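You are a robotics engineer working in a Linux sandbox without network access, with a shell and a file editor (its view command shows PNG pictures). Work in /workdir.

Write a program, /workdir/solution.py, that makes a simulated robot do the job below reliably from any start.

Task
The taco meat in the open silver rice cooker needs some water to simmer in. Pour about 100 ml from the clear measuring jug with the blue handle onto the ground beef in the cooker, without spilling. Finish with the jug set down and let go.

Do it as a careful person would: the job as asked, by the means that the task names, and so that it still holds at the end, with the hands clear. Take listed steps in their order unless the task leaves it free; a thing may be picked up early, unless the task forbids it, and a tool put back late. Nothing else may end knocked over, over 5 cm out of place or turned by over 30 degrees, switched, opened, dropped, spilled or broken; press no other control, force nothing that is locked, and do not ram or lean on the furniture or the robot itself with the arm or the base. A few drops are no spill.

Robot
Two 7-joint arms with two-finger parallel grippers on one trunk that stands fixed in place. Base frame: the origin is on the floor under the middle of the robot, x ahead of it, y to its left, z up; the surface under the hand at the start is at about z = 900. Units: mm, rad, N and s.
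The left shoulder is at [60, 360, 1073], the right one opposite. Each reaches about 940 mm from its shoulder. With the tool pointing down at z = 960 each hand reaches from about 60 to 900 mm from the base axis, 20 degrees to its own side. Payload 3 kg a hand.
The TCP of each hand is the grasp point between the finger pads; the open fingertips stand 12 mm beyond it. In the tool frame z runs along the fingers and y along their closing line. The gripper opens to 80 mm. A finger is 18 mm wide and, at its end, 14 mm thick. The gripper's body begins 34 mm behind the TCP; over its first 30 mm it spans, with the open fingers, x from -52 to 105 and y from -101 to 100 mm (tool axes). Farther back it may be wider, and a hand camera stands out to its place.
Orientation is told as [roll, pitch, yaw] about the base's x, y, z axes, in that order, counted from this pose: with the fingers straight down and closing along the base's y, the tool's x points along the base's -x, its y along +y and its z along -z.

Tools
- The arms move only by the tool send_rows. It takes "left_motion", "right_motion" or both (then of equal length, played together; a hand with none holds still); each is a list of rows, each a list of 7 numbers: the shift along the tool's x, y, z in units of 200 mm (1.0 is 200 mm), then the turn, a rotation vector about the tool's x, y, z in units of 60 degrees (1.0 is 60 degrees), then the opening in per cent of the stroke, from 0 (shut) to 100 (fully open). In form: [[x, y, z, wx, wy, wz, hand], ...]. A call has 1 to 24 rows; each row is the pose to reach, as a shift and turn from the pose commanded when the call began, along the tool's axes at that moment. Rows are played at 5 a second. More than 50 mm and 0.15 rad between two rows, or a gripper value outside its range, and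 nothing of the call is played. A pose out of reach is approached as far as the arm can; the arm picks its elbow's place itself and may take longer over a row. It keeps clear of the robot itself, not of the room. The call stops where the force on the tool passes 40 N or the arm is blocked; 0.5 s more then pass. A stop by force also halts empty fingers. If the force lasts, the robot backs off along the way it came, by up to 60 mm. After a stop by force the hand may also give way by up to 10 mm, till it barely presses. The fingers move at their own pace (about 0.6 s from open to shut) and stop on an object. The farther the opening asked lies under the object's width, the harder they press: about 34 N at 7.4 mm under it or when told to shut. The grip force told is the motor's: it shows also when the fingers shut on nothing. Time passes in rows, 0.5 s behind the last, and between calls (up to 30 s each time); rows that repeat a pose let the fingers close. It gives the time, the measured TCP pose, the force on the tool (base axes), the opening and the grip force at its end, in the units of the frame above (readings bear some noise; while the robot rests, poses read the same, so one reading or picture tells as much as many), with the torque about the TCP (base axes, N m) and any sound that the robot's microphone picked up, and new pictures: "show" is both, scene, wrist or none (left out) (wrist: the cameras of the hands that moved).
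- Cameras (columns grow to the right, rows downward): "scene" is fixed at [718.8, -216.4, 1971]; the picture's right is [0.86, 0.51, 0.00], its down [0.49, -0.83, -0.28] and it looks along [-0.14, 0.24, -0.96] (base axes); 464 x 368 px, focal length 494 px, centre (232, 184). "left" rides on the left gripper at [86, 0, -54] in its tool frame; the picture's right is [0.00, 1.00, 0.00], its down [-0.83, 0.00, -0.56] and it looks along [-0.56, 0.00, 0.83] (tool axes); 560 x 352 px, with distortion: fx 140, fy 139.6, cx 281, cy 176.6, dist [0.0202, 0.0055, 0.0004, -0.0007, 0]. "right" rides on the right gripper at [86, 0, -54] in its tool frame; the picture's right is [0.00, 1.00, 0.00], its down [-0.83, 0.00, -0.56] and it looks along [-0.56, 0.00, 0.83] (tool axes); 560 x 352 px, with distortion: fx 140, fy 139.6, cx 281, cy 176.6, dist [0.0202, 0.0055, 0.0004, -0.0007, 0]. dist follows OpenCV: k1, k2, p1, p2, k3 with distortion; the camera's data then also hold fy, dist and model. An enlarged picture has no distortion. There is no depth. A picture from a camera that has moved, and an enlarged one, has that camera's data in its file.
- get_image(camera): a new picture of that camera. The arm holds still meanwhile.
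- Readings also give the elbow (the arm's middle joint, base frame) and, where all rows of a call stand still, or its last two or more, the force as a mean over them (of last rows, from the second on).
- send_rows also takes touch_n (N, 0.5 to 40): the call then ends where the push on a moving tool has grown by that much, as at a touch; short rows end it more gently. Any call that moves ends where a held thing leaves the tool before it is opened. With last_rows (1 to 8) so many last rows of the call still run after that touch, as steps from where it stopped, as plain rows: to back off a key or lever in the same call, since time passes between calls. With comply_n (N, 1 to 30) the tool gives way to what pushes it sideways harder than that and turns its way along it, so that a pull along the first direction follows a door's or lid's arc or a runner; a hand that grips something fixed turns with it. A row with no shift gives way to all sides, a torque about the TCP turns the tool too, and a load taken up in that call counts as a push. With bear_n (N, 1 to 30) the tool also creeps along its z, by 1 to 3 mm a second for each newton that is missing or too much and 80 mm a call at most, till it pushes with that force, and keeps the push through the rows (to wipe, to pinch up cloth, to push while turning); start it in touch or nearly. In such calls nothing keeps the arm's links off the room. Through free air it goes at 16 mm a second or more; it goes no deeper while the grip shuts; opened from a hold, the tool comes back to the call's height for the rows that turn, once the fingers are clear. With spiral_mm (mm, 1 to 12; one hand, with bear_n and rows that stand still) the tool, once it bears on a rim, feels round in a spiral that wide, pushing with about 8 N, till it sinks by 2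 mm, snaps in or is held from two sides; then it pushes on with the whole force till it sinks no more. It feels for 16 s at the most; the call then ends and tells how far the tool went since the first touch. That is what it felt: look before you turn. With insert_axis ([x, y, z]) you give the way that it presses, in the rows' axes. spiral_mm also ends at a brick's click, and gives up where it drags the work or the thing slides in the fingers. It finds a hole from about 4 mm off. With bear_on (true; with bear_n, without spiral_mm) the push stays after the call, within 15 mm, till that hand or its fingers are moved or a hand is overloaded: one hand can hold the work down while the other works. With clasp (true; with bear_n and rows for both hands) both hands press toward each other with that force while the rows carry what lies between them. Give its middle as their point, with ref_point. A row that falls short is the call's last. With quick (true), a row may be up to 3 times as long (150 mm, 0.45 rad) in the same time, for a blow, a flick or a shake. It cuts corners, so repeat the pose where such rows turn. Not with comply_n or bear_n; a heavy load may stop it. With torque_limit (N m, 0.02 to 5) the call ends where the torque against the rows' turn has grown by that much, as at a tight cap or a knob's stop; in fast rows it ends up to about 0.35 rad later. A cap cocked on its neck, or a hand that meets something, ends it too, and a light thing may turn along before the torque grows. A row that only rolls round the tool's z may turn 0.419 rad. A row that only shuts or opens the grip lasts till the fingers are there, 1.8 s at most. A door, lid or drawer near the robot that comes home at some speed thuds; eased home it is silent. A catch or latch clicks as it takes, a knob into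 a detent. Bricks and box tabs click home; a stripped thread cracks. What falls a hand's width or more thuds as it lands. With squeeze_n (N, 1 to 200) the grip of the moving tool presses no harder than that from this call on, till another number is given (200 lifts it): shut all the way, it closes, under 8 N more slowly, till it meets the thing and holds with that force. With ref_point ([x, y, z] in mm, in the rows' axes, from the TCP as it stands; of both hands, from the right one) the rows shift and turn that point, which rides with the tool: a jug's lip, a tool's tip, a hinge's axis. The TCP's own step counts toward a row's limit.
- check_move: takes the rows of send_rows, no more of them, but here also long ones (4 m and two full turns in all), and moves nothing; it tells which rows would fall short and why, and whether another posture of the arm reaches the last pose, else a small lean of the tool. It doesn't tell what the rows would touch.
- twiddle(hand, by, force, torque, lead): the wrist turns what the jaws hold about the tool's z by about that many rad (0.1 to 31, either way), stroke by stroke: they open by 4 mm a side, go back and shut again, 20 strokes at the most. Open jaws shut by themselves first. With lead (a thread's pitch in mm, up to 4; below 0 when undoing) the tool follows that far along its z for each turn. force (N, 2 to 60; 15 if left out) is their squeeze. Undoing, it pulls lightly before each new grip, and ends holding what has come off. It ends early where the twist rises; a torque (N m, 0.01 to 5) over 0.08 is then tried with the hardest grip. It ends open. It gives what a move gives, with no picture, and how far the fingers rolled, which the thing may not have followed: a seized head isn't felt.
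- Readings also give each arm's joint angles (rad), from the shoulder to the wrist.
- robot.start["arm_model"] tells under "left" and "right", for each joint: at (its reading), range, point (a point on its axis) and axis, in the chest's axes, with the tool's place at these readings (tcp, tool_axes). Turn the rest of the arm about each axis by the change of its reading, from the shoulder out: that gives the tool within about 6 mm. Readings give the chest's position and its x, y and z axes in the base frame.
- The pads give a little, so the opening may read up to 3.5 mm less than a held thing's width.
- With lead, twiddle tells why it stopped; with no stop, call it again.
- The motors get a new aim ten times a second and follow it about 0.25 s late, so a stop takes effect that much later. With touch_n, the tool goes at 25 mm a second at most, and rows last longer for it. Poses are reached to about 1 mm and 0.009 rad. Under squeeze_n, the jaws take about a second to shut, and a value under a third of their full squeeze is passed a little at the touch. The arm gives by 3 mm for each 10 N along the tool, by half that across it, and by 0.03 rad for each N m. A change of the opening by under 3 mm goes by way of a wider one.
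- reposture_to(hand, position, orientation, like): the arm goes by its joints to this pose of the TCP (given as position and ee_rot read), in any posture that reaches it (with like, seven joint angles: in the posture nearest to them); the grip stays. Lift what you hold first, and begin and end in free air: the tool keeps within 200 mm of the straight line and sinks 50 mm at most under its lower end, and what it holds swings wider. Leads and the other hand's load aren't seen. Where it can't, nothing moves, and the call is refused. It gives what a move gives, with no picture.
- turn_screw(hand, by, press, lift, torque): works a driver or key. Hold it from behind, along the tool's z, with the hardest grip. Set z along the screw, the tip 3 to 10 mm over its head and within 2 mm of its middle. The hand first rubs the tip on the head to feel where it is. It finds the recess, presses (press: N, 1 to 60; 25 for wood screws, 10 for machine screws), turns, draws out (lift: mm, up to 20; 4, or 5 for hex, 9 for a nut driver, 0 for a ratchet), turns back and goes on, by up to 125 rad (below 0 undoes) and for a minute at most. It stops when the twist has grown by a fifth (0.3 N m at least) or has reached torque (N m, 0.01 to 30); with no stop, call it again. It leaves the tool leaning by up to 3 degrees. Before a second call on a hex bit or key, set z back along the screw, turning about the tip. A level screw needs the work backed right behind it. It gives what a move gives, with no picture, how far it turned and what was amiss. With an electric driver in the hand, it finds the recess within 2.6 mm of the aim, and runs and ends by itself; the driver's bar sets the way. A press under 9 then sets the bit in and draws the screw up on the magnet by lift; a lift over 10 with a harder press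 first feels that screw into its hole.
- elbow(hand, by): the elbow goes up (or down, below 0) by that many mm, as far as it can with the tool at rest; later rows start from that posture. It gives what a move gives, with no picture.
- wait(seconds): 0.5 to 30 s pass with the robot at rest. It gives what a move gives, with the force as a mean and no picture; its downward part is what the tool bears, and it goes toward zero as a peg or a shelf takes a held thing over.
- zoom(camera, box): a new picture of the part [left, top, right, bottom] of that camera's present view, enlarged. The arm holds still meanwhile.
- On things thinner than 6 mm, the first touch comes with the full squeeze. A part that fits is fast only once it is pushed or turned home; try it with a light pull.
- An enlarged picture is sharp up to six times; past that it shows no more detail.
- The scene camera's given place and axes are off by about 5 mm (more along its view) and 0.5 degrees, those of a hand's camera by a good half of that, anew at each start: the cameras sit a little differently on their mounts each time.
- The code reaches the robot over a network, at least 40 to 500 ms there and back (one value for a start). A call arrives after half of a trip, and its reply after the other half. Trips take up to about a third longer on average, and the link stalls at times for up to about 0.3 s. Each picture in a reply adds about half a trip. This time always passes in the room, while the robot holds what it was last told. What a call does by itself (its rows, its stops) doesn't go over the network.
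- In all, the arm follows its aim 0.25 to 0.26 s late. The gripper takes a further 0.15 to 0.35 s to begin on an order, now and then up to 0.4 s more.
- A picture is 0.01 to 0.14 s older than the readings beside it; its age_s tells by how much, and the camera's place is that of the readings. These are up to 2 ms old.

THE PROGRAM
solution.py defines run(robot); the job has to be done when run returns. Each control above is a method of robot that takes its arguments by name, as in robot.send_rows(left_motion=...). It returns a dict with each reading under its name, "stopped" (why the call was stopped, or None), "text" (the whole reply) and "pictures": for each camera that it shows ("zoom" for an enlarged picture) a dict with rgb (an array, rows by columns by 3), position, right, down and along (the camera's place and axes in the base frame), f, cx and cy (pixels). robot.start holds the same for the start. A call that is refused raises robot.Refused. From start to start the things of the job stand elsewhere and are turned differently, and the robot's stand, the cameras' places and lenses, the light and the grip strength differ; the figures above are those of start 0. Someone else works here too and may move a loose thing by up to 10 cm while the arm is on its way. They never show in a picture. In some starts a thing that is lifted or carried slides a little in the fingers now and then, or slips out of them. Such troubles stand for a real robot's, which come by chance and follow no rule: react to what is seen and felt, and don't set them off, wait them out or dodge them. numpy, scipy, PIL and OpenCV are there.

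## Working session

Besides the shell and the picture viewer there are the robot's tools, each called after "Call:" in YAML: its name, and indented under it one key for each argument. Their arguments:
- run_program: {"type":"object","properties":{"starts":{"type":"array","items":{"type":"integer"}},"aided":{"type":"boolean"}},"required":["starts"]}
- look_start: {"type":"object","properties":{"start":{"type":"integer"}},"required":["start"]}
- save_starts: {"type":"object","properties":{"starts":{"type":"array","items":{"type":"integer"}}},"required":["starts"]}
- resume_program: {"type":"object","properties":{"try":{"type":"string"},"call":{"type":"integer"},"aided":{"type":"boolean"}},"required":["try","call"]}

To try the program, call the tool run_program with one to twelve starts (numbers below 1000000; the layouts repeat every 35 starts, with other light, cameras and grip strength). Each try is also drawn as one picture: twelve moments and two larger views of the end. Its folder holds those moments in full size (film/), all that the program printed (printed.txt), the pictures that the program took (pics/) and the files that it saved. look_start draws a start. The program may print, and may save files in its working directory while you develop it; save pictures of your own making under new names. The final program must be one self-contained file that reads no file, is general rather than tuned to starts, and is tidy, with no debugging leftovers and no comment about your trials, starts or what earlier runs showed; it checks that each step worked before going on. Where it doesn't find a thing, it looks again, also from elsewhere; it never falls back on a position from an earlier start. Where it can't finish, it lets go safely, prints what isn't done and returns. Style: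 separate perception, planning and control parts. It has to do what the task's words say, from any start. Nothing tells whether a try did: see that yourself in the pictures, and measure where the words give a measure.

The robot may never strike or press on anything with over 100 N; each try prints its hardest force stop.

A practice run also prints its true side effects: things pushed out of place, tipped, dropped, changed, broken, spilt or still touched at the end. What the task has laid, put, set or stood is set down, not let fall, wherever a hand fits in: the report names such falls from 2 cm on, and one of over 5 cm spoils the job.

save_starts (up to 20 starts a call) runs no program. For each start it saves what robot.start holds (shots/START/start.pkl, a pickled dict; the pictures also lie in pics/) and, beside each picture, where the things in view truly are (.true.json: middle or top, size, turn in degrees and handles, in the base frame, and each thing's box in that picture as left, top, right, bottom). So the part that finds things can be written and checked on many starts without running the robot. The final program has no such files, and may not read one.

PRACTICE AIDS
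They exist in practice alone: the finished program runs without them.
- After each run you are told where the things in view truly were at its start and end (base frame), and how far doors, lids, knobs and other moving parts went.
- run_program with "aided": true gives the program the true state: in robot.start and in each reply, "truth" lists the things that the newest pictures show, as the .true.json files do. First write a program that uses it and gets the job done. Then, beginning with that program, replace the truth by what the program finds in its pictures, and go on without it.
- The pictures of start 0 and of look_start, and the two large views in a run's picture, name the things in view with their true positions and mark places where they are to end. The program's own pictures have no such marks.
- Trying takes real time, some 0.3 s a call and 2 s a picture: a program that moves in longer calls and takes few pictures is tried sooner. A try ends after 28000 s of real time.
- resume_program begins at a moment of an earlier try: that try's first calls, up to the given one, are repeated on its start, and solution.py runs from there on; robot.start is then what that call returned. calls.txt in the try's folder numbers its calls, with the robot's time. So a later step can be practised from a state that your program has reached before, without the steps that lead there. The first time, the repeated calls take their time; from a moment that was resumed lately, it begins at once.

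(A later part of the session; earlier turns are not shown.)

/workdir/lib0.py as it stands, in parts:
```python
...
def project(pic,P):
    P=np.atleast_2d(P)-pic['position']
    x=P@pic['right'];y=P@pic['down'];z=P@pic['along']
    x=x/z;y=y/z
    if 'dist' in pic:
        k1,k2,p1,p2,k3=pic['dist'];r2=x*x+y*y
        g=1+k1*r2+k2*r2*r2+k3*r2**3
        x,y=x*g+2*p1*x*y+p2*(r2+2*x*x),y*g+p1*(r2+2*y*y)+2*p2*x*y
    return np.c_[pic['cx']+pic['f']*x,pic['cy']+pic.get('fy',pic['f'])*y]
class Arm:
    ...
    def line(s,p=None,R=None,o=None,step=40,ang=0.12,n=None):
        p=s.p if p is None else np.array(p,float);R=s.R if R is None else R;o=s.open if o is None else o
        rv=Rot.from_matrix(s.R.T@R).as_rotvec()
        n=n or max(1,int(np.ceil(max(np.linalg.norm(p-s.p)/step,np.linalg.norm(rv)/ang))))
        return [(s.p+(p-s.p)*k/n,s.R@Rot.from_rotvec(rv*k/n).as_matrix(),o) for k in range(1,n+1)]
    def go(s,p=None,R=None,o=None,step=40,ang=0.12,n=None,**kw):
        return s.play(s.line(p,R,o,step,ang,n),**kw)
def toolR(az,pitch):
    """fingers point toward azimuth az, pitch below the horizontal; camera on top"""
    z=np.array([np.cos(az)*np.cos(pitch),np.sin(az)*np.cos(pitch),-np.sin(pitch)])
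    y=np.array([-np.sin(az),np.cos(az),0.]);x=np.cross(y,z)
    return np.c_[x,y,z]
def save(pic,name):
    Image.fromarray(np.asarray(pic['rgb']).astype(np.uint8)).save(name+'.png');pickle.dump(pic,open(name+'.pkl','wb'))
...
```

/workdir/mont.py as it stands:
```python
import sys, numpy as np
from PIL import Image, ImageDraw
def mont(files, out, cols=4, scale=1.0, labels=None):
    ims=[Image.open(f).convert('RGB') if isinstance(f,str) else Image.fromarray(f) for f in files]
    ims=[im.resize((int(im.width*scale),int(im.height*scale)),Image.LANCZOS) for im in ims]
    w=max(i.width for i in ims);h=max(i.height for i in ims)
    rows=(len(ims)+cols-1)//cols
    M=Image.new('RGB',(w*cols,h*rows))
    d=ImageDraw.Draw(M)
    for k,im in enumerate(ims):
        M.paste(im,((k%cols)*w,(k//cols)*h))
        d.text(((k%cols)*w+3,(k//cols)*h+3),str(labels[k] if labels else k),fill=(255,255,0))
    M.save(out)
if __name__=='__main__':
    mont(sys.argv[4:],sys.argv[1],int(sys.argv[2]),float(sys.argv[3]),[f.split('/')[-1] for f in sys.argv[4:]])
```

View /workdir/v/a.png

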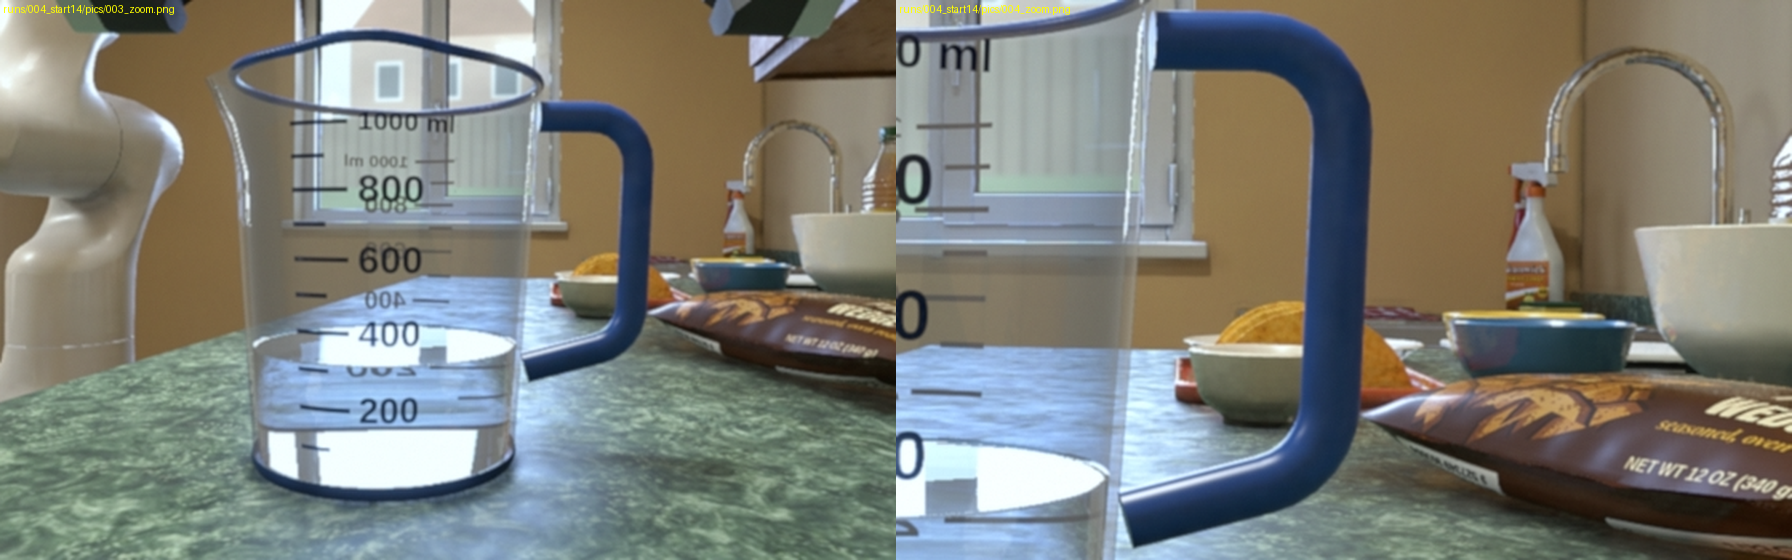

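View /workdir/v/b.png

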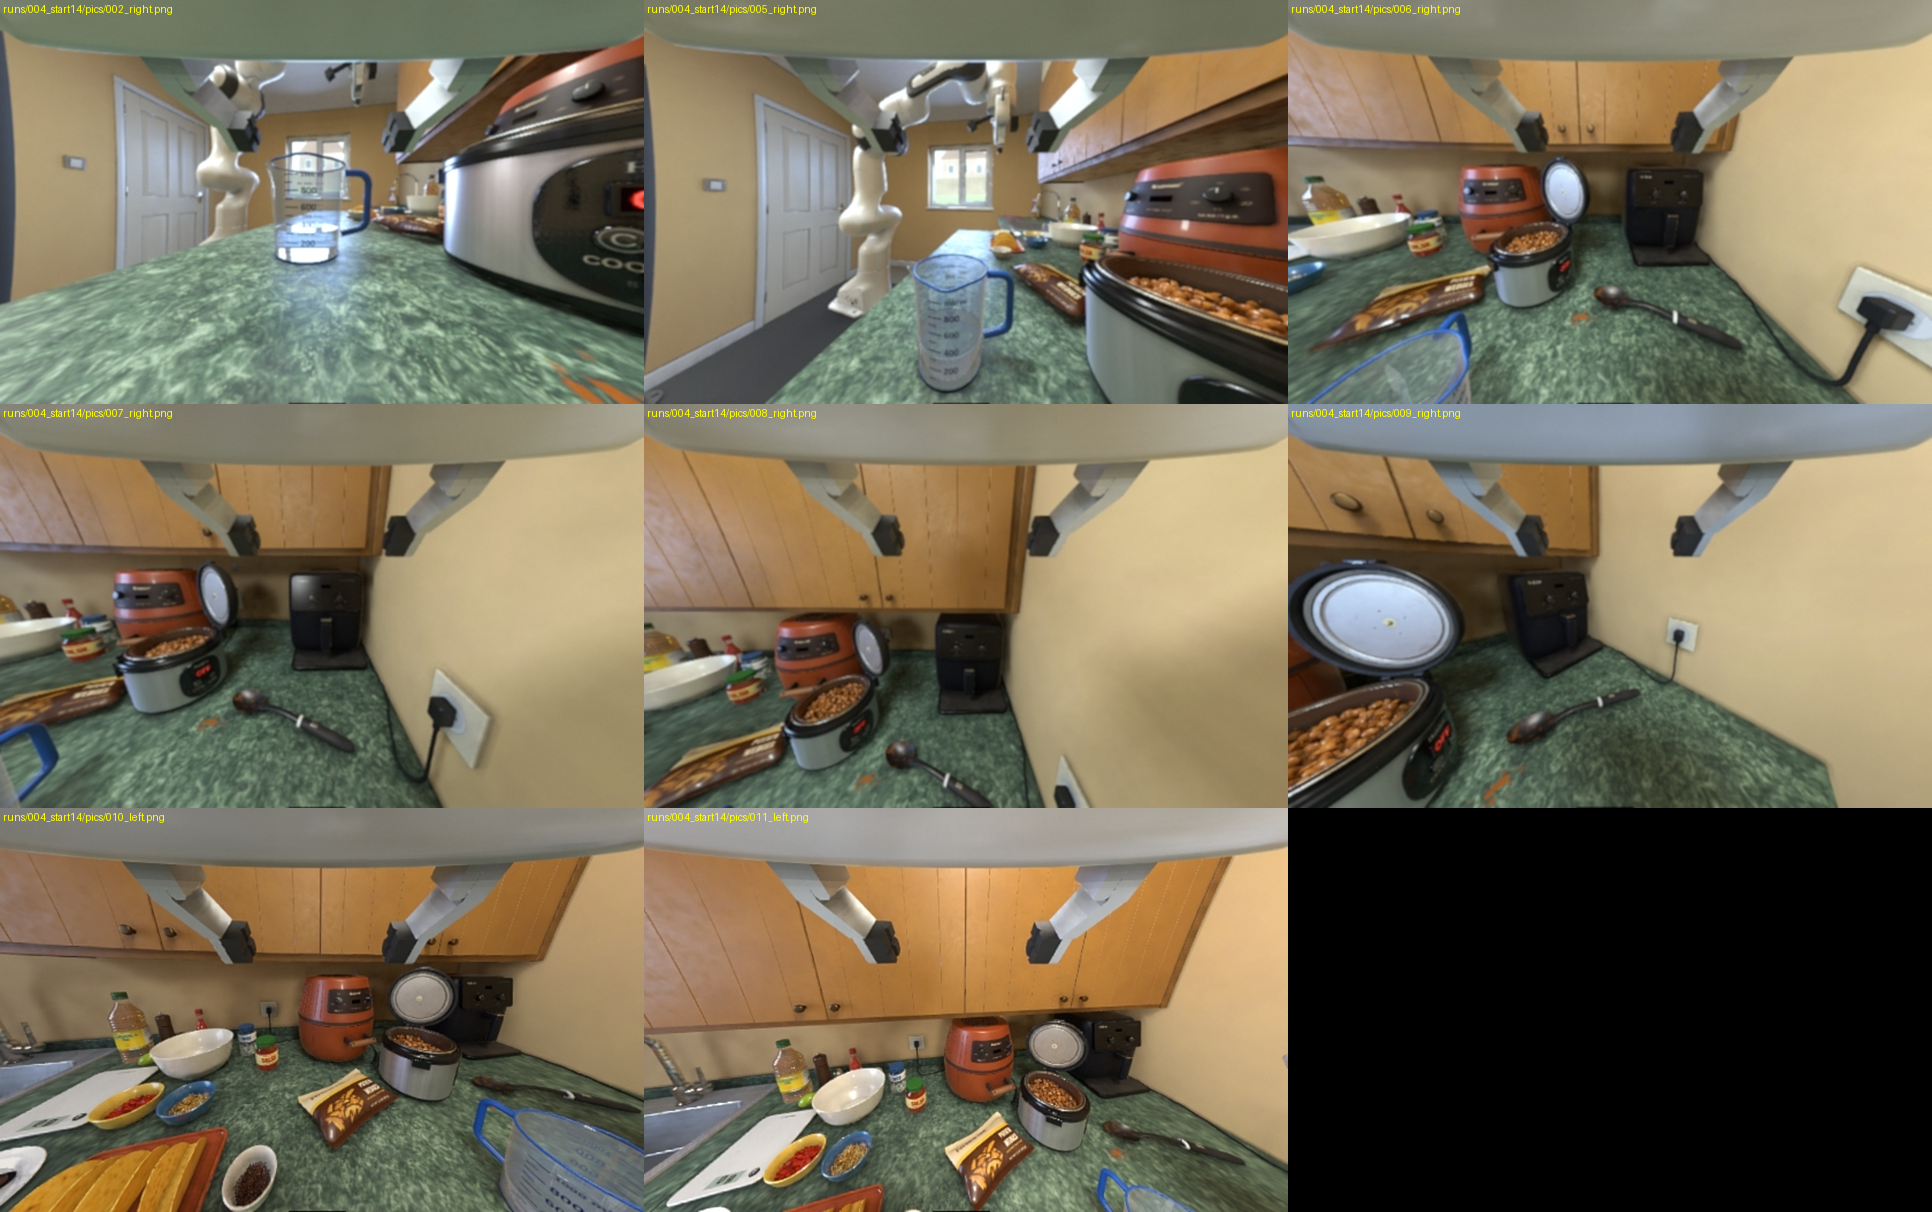

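```bash
cd /workdir; cat > tl.py <<'E'
import json, numpy as np, cv2
from PIL import Image
from lib0 import project
def load(f):
    f=f.replace('.png','')
    d=json.load(open(f+'.json'))
    for k in ['position','right','down','along','dist']:
        if k in d: d[k]=np.array(d[k],float)
    d['rgb']=np.array(Image.open(f+'.png').convert('RGB'))
    return d
def ray(pic,uv):
    uv=np.atleast_2d(np.array(uv,float))
    if 'dist' in pic:
        K=np.array([[pic['f'],0,pic['cx']],[0,pic['fy'],pic['cy']],[0,0,1]])
        xy=cv2.undistortPointsIter(uv[:,None],K,pic['dist'],None,None,(3,100,1e-8))[:,0]
    else: xy=(uv-[pic['cx'],pic['cy']])/pic['f']
    d=xy[:,:1]*pic['right']+xy[:,1:]*pic['down']+pic['along']
    return d/np.linalg.norm(d,axis=1,keepdims=True)
def onplane(pic,uv,p0,n):
    d=ray(pic,uv);n=np.array(n,float)
    return pic['position']+d*(((np.array(p0)-pic['position'])@n)/(d@n))[:,None]
def tri(obs):
    A=np.zeros((3,3));b=np.zeros(3)
    for pic,uv in obs:
        d=ray(pic,uv)[0];M=np.eye(3)-np.outer(d,d);A+=M;b+=M@pic['position']
    return np.linalg.solve(A,b)
def rectify(pic,o,ex,ey,xr,yr,s=4,grid=10):
    xs=np.arange(xr[0],xr[1],1/s);ys=np.arange(yr[1],yr[0],-1/s)
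    X,Y=np.meshgrid(xs,ys)
    P=np.array(o)+X.reshape(-1,1)*ex+Y.reshape(-1,1)*ey
    uv=project(pic,P).astype(np.float32).reshape(*X.shape,2)
    im=cv2.remap(pic['rgb'],uv[...,0],uv[...,1],cv2.INTER_CUBIC)
    if grid:
        ov=im.copy()
        for x in range(int(np.ceil(xr[0]/grid)*grid),int(xr[1]),grid):
            c=int((x-xr[0])*s);cv2.line(ov,(c,0),(c,im.shape[0]),(255,0,0),1);cv2.putText(im,str(x),(c+1,10),0,0.35,(255,255,0))
        for y in range(int(np.ceil(yr[0]/grid)*grid),int(yr[1]),grid):
            c=int((yr[1]-y)*s);cv2.line(ov,(0,c),(im.shape[1],c),(255,0,0),1);cv2.putText(im,str(y),(0,c-1),0,0.35,(255,255,0))
        im=cv2.addWeighted(im,0.7,ov,0.3,0)
    return im
E
python3 - <<'E'
from tl import *
P='runs/004_start14/pics/'
z=load(P+'003_zoom.png')
yaw=np.radians(9.6);e=np.array([np.cos(yaw),np.sin(yaw),0])
im=rectify(z,[488,36,900],e,np.array([0,0,1.]),(-100,100),(-15,165),6)
Image.fromarray(im).save('v/a.png')
# room: pixel coords from the flipped montage (scale 1.15, tile 644x404)
def px(x,y): 
    x=(x%644)/1.15;y=(y%404)/1.15
    return (559-x,351-y)
p6,p7,p8,p9,p10,p11=[load(P+n) for n in ['006_right','007_right','008_right','009_right','010_left','011_left']]
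print('knob1',tri([(p6,px(1562,130)),(p8,px(863,598)),(p9,px(1346,502)),(p11,px(1063,999))]))
print('knob2',tri([(p6,px(1591,130)),(p8,px(889,598)),(p9,px(1435,516)),(p11,px(1083,999))]))
print('cab corner',tri([(p6,px(1731,150)),(p7,px(379,555)),(p8,px(1018,613)),(p10,px(542,961)),(p11,px(1166,1007))]))
print('lid top',tri([(p6,px(1560,158)),(p7,px(208,562)),(p10,px(423,967))]))
print('lid ctr',tri([(p6,px(1564,190)),(p7,px(215,597)),(p10,px(419,998)),(p9,px(1389,622))]))
print('counter corner',onplane(p9,px(1826,763),[0,0,900],[0,0,1]),onplane(p9,px(1700,692),[0,0,900],[0,0,1]))
print('fryer top', tri([(p6,px(1500,167)),(p10,px(338,976)),(p7,px(155,570))]))
E
```

```text
knob1 [ 877.33324396  -61.70003557 1361.20198588]
knob2 [ 876.33083275 -148.7506774  1360.47186787]
cab corner [ 898.82606832 -595.67541687 1296.1591973 ]
lid top [ 877.16547693  -51.47332484 1276.95285758]
lid ctr [ 874.6346555   -53.47350715 1168.61994205]
counter corner [[ 252.14172976 -600.50378954  900.        ]] [[ 468.32095532 -611.93153246  900.        ]]
fryer top [ 994.55642637  224.01858424 1241.76244562]
```

View /workdir/v/a.png

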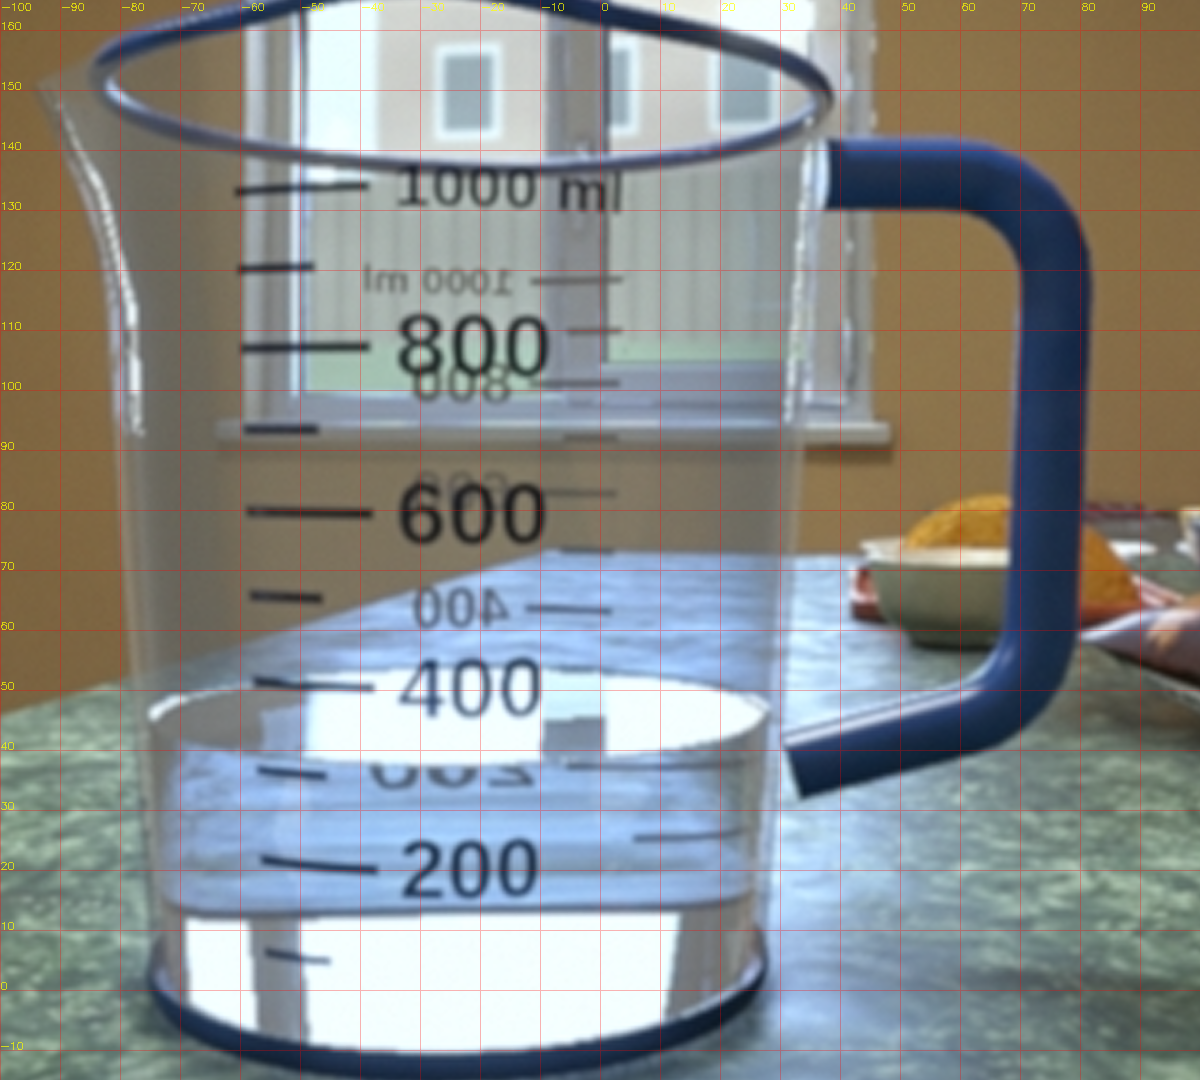

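```bash
cd /workdir; cat > kin.py <<'E'
import numpy as np
from scipy.spatial.transform import Rotation as Rot
def axrot(a,t):
    K=np.array([[0,-a[2],a[1]],[a[2],0,-a[0]],[-a[1],a[0],0]])
    return np.eye(3)+np.sin(t)*K+(1-np.cos(t))*K@K
def logR(R):
    v=np.array([R[2,1]-R[1,2],R[0,2]-R[2,0],R[1,0]-R[0,1]])/2;s=np.linalg.norm(v);c=(np.trace(R)-1)/2
    if s<1e-6: return v if c>0 else Rot.from_matrix(R).as_rotvec()
    return v/s*np.arctan2(s,c)
class Kin:
    def __init__(s,start,side):
        m=start['arm_model'][side];C=np.array(start['chest axes']).T;c=np.array(start['chest position'])
        s.at=np.array(m['at']);s.rng=np.array(m['range']);s.pt=np.array(m['point'])@C.T+c;s.ax=np.array(m['axis'])@C.T
        s.ax/=np.linalg.norm(s.ax,axis=1,keepdims=True)
        s.tcp=C@np.array(m['tcp'])+c;s.R=C@np.array(m['tool_axes']).T
    def fk(s,q):
        R=np.eye(3);t=np.zeros(3);P=np.empty((7,3));A=np.empty((7,3))
        for i in range(7):
            P[i]=R@s.pt[i]+t;A[i]=R@s.ax[i]
            Ri=axrot(s.ax[i],q[i]-s.at[i]);t=t+R@(s.pt[i]-Ri@s.pt[i]);R=R@Ri
        return R@s.tcp+t,R@s.R,P,A
    def ik(s,p,R,q0,it=60,null=0.0):
        q=np.array(q0,float);mid=s.rng.mean(1);half=(s.rng[:,1]-s.rng[:,0])/2
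        for k in range(it):
            pp,RR,P,A=s.fk(q)
            e=np.r_[(p-pp)/300,logR(R@RR.T)]
            if np.linalg.norm(e)<1e-3 and (null==0 or k>it-10): return q,True
            J=np.vstack([np.cross(A,pp-P).T/300,A.T])
            Ji=J.T@np.linalg.inv(J@J.T+1e-3*np.eye(6))
            dq=Ji@e
            if null and k<it-12:
                x=(q-mid)/half;g=-null*x**5
                dq+=g-Ji@(J@g)
            n=np.abs(dq).max()
            if n>0.4:dq*=0.4/n
            q=np.clip(q+dq,s.rng[:,0],s.rng[:,1])
        return q,False
    def margin(s,q): return np.minimum(q-s.rng[:,0],s.rng[:,1]-q)
E
cat lib0.py kin.py > solution.py; cat >> solution.py <<'E'
def jug(robot,rep=None):
    rep=rep or robot.get_image(camera='scene')
    T={t['name']:t for t in rep['truth']}
    return T.get('measuring jug')
def show(tag,robot,side):
    rep=robot.wait(seconds=3)
    j=jug(robot,robot.get_image(camera=side)) or jug(robot)
    print(tag,'F',rep[side+'_mean force'],'M',rep[side+'_moment'],'gap',rep[side+'_finger_gap'],rep[side+'_gripper_force'],'p',rep[side+'_position'],rep[side+'_ee_rot'],'q',rep[side+'_joint angles'],j and (j['centre'],j['yaw'],j['tilt'],j['foot_top_z']))
def run(robot):
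    side='right'
    A=Arm(robot,side)
    for al,be,h,r in [(35,0,105,99),(45,0,125,93),(90,0,128,82),(35,45,108,99),(25,55,108,99)]:
        j=jug(robot); 
        yaw=np.radians(j['yaw']);e=np.array([np.cos(yaw),np.sin(yaw),0])
        hb=np.array(j['handles'][0]);ax=hb-99*e;ax[2]=900
        g=ax+r*e+[0,0,h]
        R=toolR(yaw+np.pi+np.radians(be),np.radians(al))
        pre=g-R[:,2]*70
        A.go(pre+[0,0,60],R,45)
        A.go(pre,R,45)
        A.go(g,R,step=10,touch_n=8,show='both')
        show(f'{al,be,h,r} at',robot,side)
        A.go(o=0);A.go(o=0,n=2)
        show(' shut',robot,side)
        A.go(g+[0,0,30],step=5,show='both')
        show(' lifted',robot,side)
        show(' lifted',robot,side)
        A.go(g,step=5,touch_n=8)
        show(' down',robot,side)
        A.go(o=45);
        A.go(pre,step=15)
        A.go(pre+[0,0,60])
E
```

```text
(no output)
```

Call:
run_program:
  starts: [7]
  aided: true

```text
start 7: the program ran to its end; ended at 189 s after 105 calls; force stops 0; side effects: none; picture: runs/005_start7/film.png
truly, at the start (base frame, mm): measuring jug middle [556.0, -137.0, 973.0], turned -168.0 degrees; inner pot middle [875.0, -32.0, 998.0], turned -124.0 degrees
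truly, at the end (base frame, mm): measuring jug middle [517.0, -176.0, 973.0], turned 171.0 degrees; inner pot middle [875.0, -32.0, 998.0], turned -124.0 degrees; cooking spoon middle [755.0, -365.0, 915.0], turned 68.0 degrees; cook button middle [810.0, -121.0, 963.0], slid to -0.0 (shut 0.0, open 2.0)
truly, parts that move: lid release button slides from 0 (shut) to 4 (open) mm: -0 at the start, -0 to -0 on the way, -0 at the end; cook button slides from 0 (shut) to 2 (open) mm: -0 at the start, -0 to -0 on the way, -0 at the end; warm button slides from 0 (shut) to 2 (open) mm: -0 at the start, -0 to -0 on the way, -0 at the end
he commanded pose is now the measured one
 down F [0.04, 0.09, -0.11] M [0.01, 0.01, 0.0] gap 0.3 21.6 p [478.3, -155.4, 1058.1] [-0.002, 0.002, 0.21] q [-0.248, -0.291, 0.668, 2.356, 0.209, 1.03, 0.082] ([523.0, -146.0, 973.0], -168.0, 0, [900.0, 1045.0])
(35, 45, 108, 99) at F [-0.16, 0.03, 0.01] M [-0.01, -0.02, -0.02] gap 36.0 0.1 p [450.1, -160.3, 1007.1] [-0.004, -0.961, 0.995] q [0.684, -0.375, -0.23, 2.758, 1.866, 0.384, -2.276] ([523.0, -146.0, 973.0], -168.0, 0, [900.0, 1045.0])
 shut F [0.08, -0.2, 0.08] M [-0.07, -0.18, -0.01] gap 12.6 28.8 p [450.2, -160.4, 1007.2] [-0.014, -0.962, 1.002] q [0.682, -0.375, -0.229, 2.758, 1.873, 0.38, -2.286] ([523.0, -146.0, 973.0], -168.0, 0, [900.0, 1045.0])
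 lifted F [0.15, -0.11, -3.31] M [0.06, 0.22, 0.04] gap 12.9 29.0 p [449.6, -161.7, 1037.8] [-0.004, -0.962, 0.995] q [0.717, -0.466, -0.244, 2.77, 1.702, 0.333, -2.1] ([513.0, -162.0, 989.0], -172.0, 17, [889.0, 1088.0])
 lifted F [0.02, -0.03, -3.32] M [0.03, 0.25, -0.01] gap 12.9 28.9 p [449.6, -161.7, 1037.8] [-0.003, -0.963, 0.995] q [0.717, -0.466, -0.244, 2.77, 1.702, 0.333, -2.1] ([513.0, -162.0, 989.0], -172.0, 17, [889.0, 1088.0])
 down F [-1.15, 0.28, 1.62] M [-0.04, -0.29, 0.03] gap 12.3 29.2 p [448.9, -160.7, 1010.0] [-0.025, -0.967, 1.012] q [0.702, -0.387, -0.244, 2.761, 1.873, 0.372, -2.293] ([521.0, -164.0, 974.0], 180.0, 2, [899.0, 1050.0])
(25, 55, 108, 99) at F [-0.06, -0.06, 0.08] M [-0.01, 0.0, 0.03] gap 36.1 0.1 p [445.2, -164.1, 1006.7] [0.004, -1.135, 0.958] q [0.703, -0.401, -0.332, 2.806, 2.115, 0.525, -2.567] ([520.0, -164.0, 973.0], 180.0, 0, [900.0, 1045.0])
 shut F [0.2, -0.05, 0.03] M [-0.13, -0.21, -0.01] gap 12.9 29.0 p [445.3, -164.1, 1006.8] [-0.014, -1.136, 0.975] q [0.702, -0.401, -0.33, 2.806, 2.122, 0.524, -2.578] ([520.0, -164.0, 973.0], 180.0, 0, [900.0, 1045.0])
 lifted F [0.12, 0.01, -4.51] M [0.06, 0.34, 0.0] gap 12.9 29.2 p [444.6, -164.7, 1037.3] [-0.002, -1.133, 0.964] q [0.735, -0.494, -0.33, 2.8, 2.028, 0.435, -2.454] ([512.0, -178.0, 993.0], 174.0, 12, [900.0, 1085.0])
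 lifted F [0.08, 0.17, -4.51] M [0.06, 0.38, 0.06] gap 12.9 29.5 p [444.6, -164.6, 1037.3] [-0.002, -1.133, 0.964] q [0.735, -0.494, -0.33, 2.8, 2.028, 0.435, -2.454] ([512.0, -178.0, 993.0], 174.0, 12, [900.0, 1085.0])
 down F [-0.26, -0.37, -0.19] M [0.04, -0.18, -0.05] gap 12.8 28.9 p [444.6, -164.0, 1009.3] [-0.036, -1.142, 0.993] q [0.703, -0.412, -0.33, 2.808, 2.133, 0.518, -2.594] ([518.0, -176.0, 974.0], 171.0, 1, [899.0, 1049.0])
```

```bash
cd /workdir; cut -c1-330 runs/005_start7/printed.txt; ls runs/005_start7/pics | grep -c png
```

```text
(35, 0, 105, 99) at F [-0.16, 0.05, -0.2] M [-0.03, -0.02, 0.0] gap 36.3 0.0 p [482.5, -153.7, 1004.4] [-0.005, -0.96, 0.209] q [-0.756, -0.335, 1.353, 2.908, 0.192, -0.571, 0.321] ([556.0, -137.0, 973.0], -168.0, 0, [900.0, 1045.0])
 shut F [0.07, -0.37, 0.6] M [0.11, 0.09, -0.07] gap 12.5 28.8 p [482.4, -153.7, 1004.4] [-0.002, -0.96, 0.208] q [-0.756, -0.335, 1.351, 2.908, 0.192, -0.571, 0.321] ([556.0, -137.0, 973.0], -167.0, 0, [900.0, 1045.0])
 lifted F [0.07, 0.34, -3.22] M [-0.07, 0.16, -0.01] gap 12.5 28.9 p [481.8, -153.7, 1034.8] [0.004, -0.957, 0.204] q [-0.464, -0.398, 1.031, 2.911, 0.12, -0.45, 0.353] ([542.0, -141.0, 973.0], -168.0, 1, [900.0, 1047.0])
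 lifted F [0.0, -0.06, -3.43] M [-0.05, 0.15, 0.01] gap 12.5 29.0 p [481.8, -153.7, 1034.8] [0.004, -0.957, 0.204] q [-0.466, -0.398, 1.031, 2.911, 0.122, -0.45, 0.353] ([542.0, -141.0, 973.0], -168.0, 1, [900.0, 1047.0])
STOP stopped in row 3 (right hand): the force on the tool changed by as much as was asked; the commanded pose now lies on the row's line, as far along as the tool got
 down F [0.28, -0.19, -1.3] M [0.04, -0.07, -0.03] gap 12.5 28.7 p [480.9, -154.1, 1033.7] [-0.002, -0.962, 0.213] q [-0.475, -0.393, 1.042, 2.916, 0.124, -0.464, 0.347] ([542.0, -141.0, 973.0], -168.0, 0, [900.0, 1046.0])
(45, 0, 125, 93) at F [-0.05, -0.12, -0.08] M [-0.01, 0.01, -0.04] gap 36.2 0.0 p [474.0, -155.4, 1026.0] [0.002, -0.777, 0.215] q [-0.12, -0.36, 0.791, 2.857, 0.571, -0.185, -0.084] ([541.0, -141.0, 973.0], -168.0, 0, [900.0, 1045.0])
 shut F [-0.17, -0.38, 0.2] M [0.12, 0.17, 0.01] gap 12.3 28.8 p [474.0, -155.3, 1026.0] [0.005, -0.777, 0.211] q [-0.119, -0.358, 0.789, 2.857, 0.572, -0.185, -0.084] ([541.0, -141.0, 973.0], -168.0, 0, [900.0, 1045.0])
 lifted F [-0.01, 0.08, -1.74] M [-0.01, -0.01, 0.02] gap 12.4 29.1 p [473.8, -155.5, 1054.6] [0.002, -0.777, 0.215] q [-0.084, -0.463, 0.735, 2.84, 0.574, -0.065, -0.091] ([529.0, -144.0, 980.0], -168.0, 6, [899.0, 1061.0])
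 lifted F [0.0, 0.16, -1.68] M [-0.04, 0.0, 0.0] gap 12.4 28.7 p [473.9, -155.6, 1054.6] [0.002, -0.777, 0.215] q [-0.084, -0.463, 0.735, 2.84, 0.574, -0.065, -0.091] ([529.0, -144.0, 980.0], -168.0, 6, [899.0, 1061.0])
STOP stopped in row 5 (right hand): the force on the tool changed by as much as was asked; the commanded pose now lies on the row's line, as far along as the tool got
 down F [-0.59, 0.28, -1.02] M [0.03, 0.03, 0.06] gap 12.4 29.0 p [473.1, -156.0, 1041.7] [0.002, -0.782, 0.215] q [-0.087, -0.415, 0.747, 2.854, 0.571, -0.127, -0.087] ([535.0, -143.0, 973.0], -168.0, 0, [900.0, 1045.0])
(90, 0, 128, 82) at F [-0.07, -0.11, -0.05] M [0.0, 0.01, 0.01] gap 36.4 0.1 p [479.4, -155.4, 1027.8] [-0.002, 0.002, 0.21] q [-0.26, -0.246, 0.696, 2.398, 0.192, 0.944, 0.098] ([535.0, -143.0, 973.0], -168.0, 0, [900.0, 1045.0])
 shut F [-0.35, 0.45, 0.22] M [0.0, 0.0, 0.02] gap 12.1 28.8 p [479.4, -155.3, 1027.9] [-0.002, 0.0, 0.211] q [-0.26, -0.246, 0.696, 2.398, 0.192, 0.944, 0.096] ([535.0, -143.0, 973.0], -167.0, 0, [900.0, 1045.0])
 lifted F [-0.06, 0.08, -0.08] M [0.0, 0.03, 0.04] gap 0.3 21.5 p [478.3, -155.4, 1058.0] [-0.002, 0.002, 0.21] q [-0.248, -0.293, 0.67, 2.356, 0.209, 1.03, 0.082] ([523.0, -146.0, 973.0], -168.0, 0, [900.0, 1045.0])
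 lifted F [-0.16, 0.17, 0.11] M [-0.01, 0.02, 0.0] gap 0.3 21.7 p [478.3, -155.4, 1058.0] [-0.002, 0.002, 0.21] q [-0.248, -0.293, 0.67, 2.356, 0.209, 1.03, 0.082] ([523.0, -146.0, 973.0], -168.0, 0, [900.0, 1045.0])
STOP stopped in row 1 (right hand): the held thing left the tool; the commanded pose is now the measured one
 down F [0.04, 0.09, -0.11] M [0.01, 0.01, 0.0] gap 0.3 21.6 p [478.3, -155.4, 1058.1] [-0.002, 0.002, 0.21] q [-0.248, -0.291, 0.668, 2.356, 0.209, 1.03, 0.082] ([523.0, -146.0, 973.0], -168.0, 0, [900.0, 1045.0])
(35, 45, 108, 99) at F [-0.16, 0.03, 0.01] M [-0.01, -0.02, -0.02] gap 36.0 0.1 p [450.1, -160.3, 1007.1] [-0.004, -0.961, 0.995] q [0.684, -0.375, -0.23, 2.758, 1.866, 0.384, -2.276] ([523.0, -146.0, 973.0], -168.0, 0, [900.0, 1045.0])
 shut F [0.08, -0.2, 0.08] M [-0.07, -0.18, -0.01] gap 12.6 28.8 p [450.2, -160.4, 1007.2] [-0.014, -0.962, 1.002] q [0.682, -0.375, -0.229, 2.758, 1.873, 0.38, -2.286] ([523.0, -146.0, 973.0], -168.0, 0, [900.0, 1045.0])
 lifted F [0.15, -0.11, -3.31] M [0.06, 0.22, 0.04] gap 12.9 29.0 p [449.6, -161.7, 1037.8] [-0.004, -0.962, 0.995] q [0.717, -0.466, -0.244, 2.77, 1.702, 0.333, -2.1] ([513.0, -162.0, 989.0], -172.0, 17, [889.0, 1088.0])
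 lifted F [0.02, -0.03, -3.32] M [0.03, 0.25, -0.01] gap 12.9 28.9 p [449.6, -161.7, 1037.8] [-0.003, -0.963, 0.995] q [0.717, -0.466, -0.244, 2.77, 1.702, 0.333, -2.1] ([513.0, -162.0, 989.0], -172.0, 17, [889.0, 1088.0])
 down F [-1.15, 0.28, 1.62] M [-0.04, -0.29, 0.03] gap 12.3 29.2 p [448.9, -160.7, 1010.0] [-0.025, -0.967, 1.012] q [0.702, -0.387, -0.244, 2.761, 1.873, 0.372, -2.293] ([521.0, -164.0, 974.0], 180.0, 2, [899.0, 1050.0])
(25, 55, 108, 99) at F [-0.06, -0.06, 0.08] M [-0.01, 0.0, 0.03] gap 36.1 0.1 p [445.2, -164.1, 1006.7] [0.004, -1.135, 0.958] q [0.703, -0.401, -0.332, 2.806, 2.115, 0.525, -2.567] ([520.0, -164.0, 973.0], 180.0, 0, [900.0, 1045.0])
 shut F [0.2, -0.05, 0.03] M [-0.13, -0.21, -0.01] gap 12.9 29.0 p [445.3, -164.1, 1006.8] [-0.014, -1.136, 0.975] q [0.702, -0.401, -0.33, 2.806, 2.122, 0.524, -2.578] ([520.0, -164.0, 973.0], 180.0, 0, [900.0, 1045.0])
 lifted F [0.12, 0.01, -4.51] M [0.06, 0.34, 0.0] gap 12.9 29.2 p [444.6, -164.7, 1037.3] [-0.002, -1.133, 0.964] q [0.735, -0.494, -0.33, 2.8, 2.028, 0.435, -2.454] ([512.0, -178.0, 993.0], 174.0, 12, [900.0, 1085.0])
 lifted F [0.08, 0.17, -4.51] M [0.06, 0.38, 0.06] gap 12.9 29.5 p [444.6, -164.6, 1037.3] [-0.002, -1.133, 0.964] q [0.735, -0.494, -0.33, 2.8, 2.028, 0.435, -2.454] ([512.0, -178.0, 993.0], 174.0, 12, [900.0, 1085.0])
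 down F [-0.26, -0.37, -0.19] M [0.04, -0.18, -0.05] gap 12.8 28.9 p [444.6, -164.0, 1009.3] [-0.036, -1.142, 0.993] q [0.703, -0.412, -0.33, 2.808, 2.133, 0.518, -2.594] ([518.0, -176.0, 974.0], 171.0, 1, [899.0, 1049.0])
53
```

View /workdir/runs/005_start7/film.png

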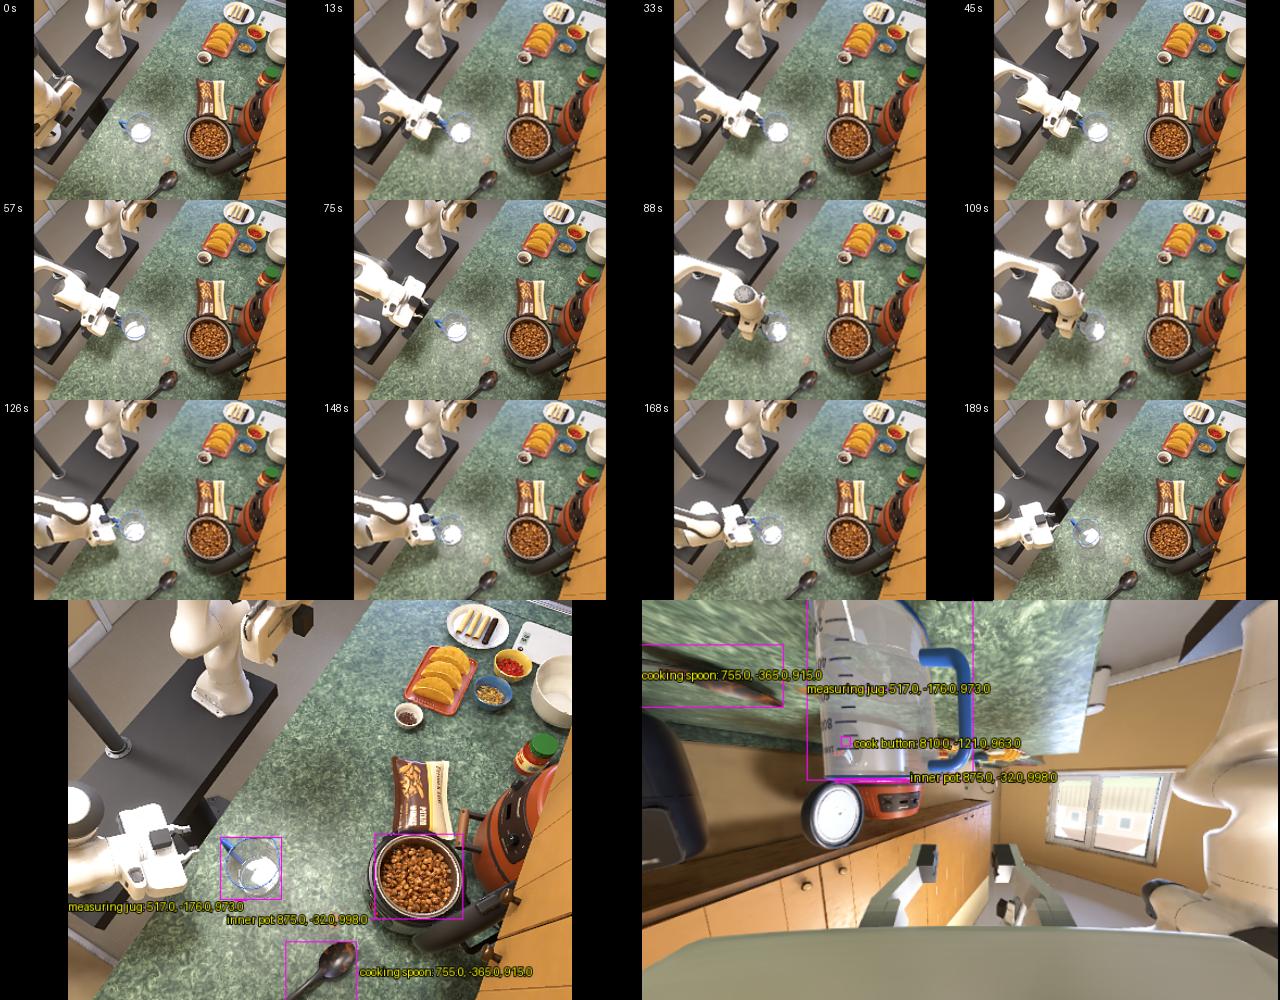

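```bash
cd /workdir; python3 - <<'E'
import glob, numpy as np
from PIL import Image
from mont import mont
P='runs/005_start7/pics/'
z=sorted(glob.glob(P+'*right.png'))
print(z)
z=z[1:]
sel=[z[i] for i in [1,2,4,6, 8,9,11,13, 15,16,18,20, 22,23,25,27,29,30,32,34] if i<len(z)]
mont([np.array(Image.open(f))[::-1,::-1][20:260,130:430].copy() for f in sel],'v/b.png',4,1.5,[f[-14:] for f in sel])
E
cat runs/005_start7/calls.txt | head -30
```

```text
['runs/005_start7/pics/000_right.png', 'runs/005_start7/pics/004_right.png', 'runs/005_start7/pics/006_right.png', 'runs/005_start7/pics/011_right.png', 'runs/005_start7/pics/012_right.png', 'runs/005_start7/pics/014_right.png', 'runs/005_start7/pics/017_right.png', 'runs/005_start7/pics/021_right.png', 'runs/005_start7/pics/029_right.png', 'runs/005_start7/pics/031_right.png', 'runs/005_start7/pics/036_right.png', 'runs/005_start7/pics/038_right.png', 'runs/005_start7/pics/040_right.png', 'runs/005_start7/pics/043_right.png', 'runs/005_start7/pics/047_right.png', 'runs/005_start7/pics/054_right.png', 'runs/005_start7/pics/056_right.png', 'runs/005_start7/pics/061_right.png', 'runs/005_start7/pics/062_right.png', 'runs/005_start7/pics/064_right.png', 'runs/005_start7/pics/067_right.png', 'runs/005_start7/pics/070_right.png', 'runs/005_start7/pics/078_right.png', 'runs/005_start7/pics/080_right.png', 'runs/005_start7/pics/085_right.png', 'runs/005_start7/pics/086_right.png', 'runs/005_start7/pics/088_right.png', 'runs/005_start7/pics/091_right.png', 'runs/005_start7/pics/094_right.png', 'runs/005_start7/pics/102_right.png', 'runs/005_start7/pics/104_right.png', 'runs/005_start7/pics/109_right.png', 'runs/005_start7/pics/110_right.png', 'runs/005_start7/pics/112_right.png', 'runs/005_start7/pics/114_right.png', 'runs/005_start7/pics/118_right.png']
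1 0.1 s get_image
2 2.7 s send_rows
3 3.9 s send_rows
4 7.4 s send_rows
5 11.3 s wait
6 11.5 s get_image
7 13.0 s send_rows
8 14.1 s send_rows
9 17.8 s wait
10 18.0 s get_image
11 20.0 s send_rows
12 23.9 s wait
13 24.1 s get_image
14 27.9 s wait
15 28.1 s get_image
16 29.5 s send_rows
17 33.2 s wait
18 33.4 s get_image
19 35.6 s send_rows
20 37.3 s send_rows
21 38.4 s send_rows
22 38.7 s get_image
23 39.9 s send_rows
24 41.0 s send_rows
25 44.5 s send_rows
26 48.4 s wait
27 48.6 s get_image
28 50.1 s send_rows
29 51.2 s send_rows
30 54.9 s wait
```

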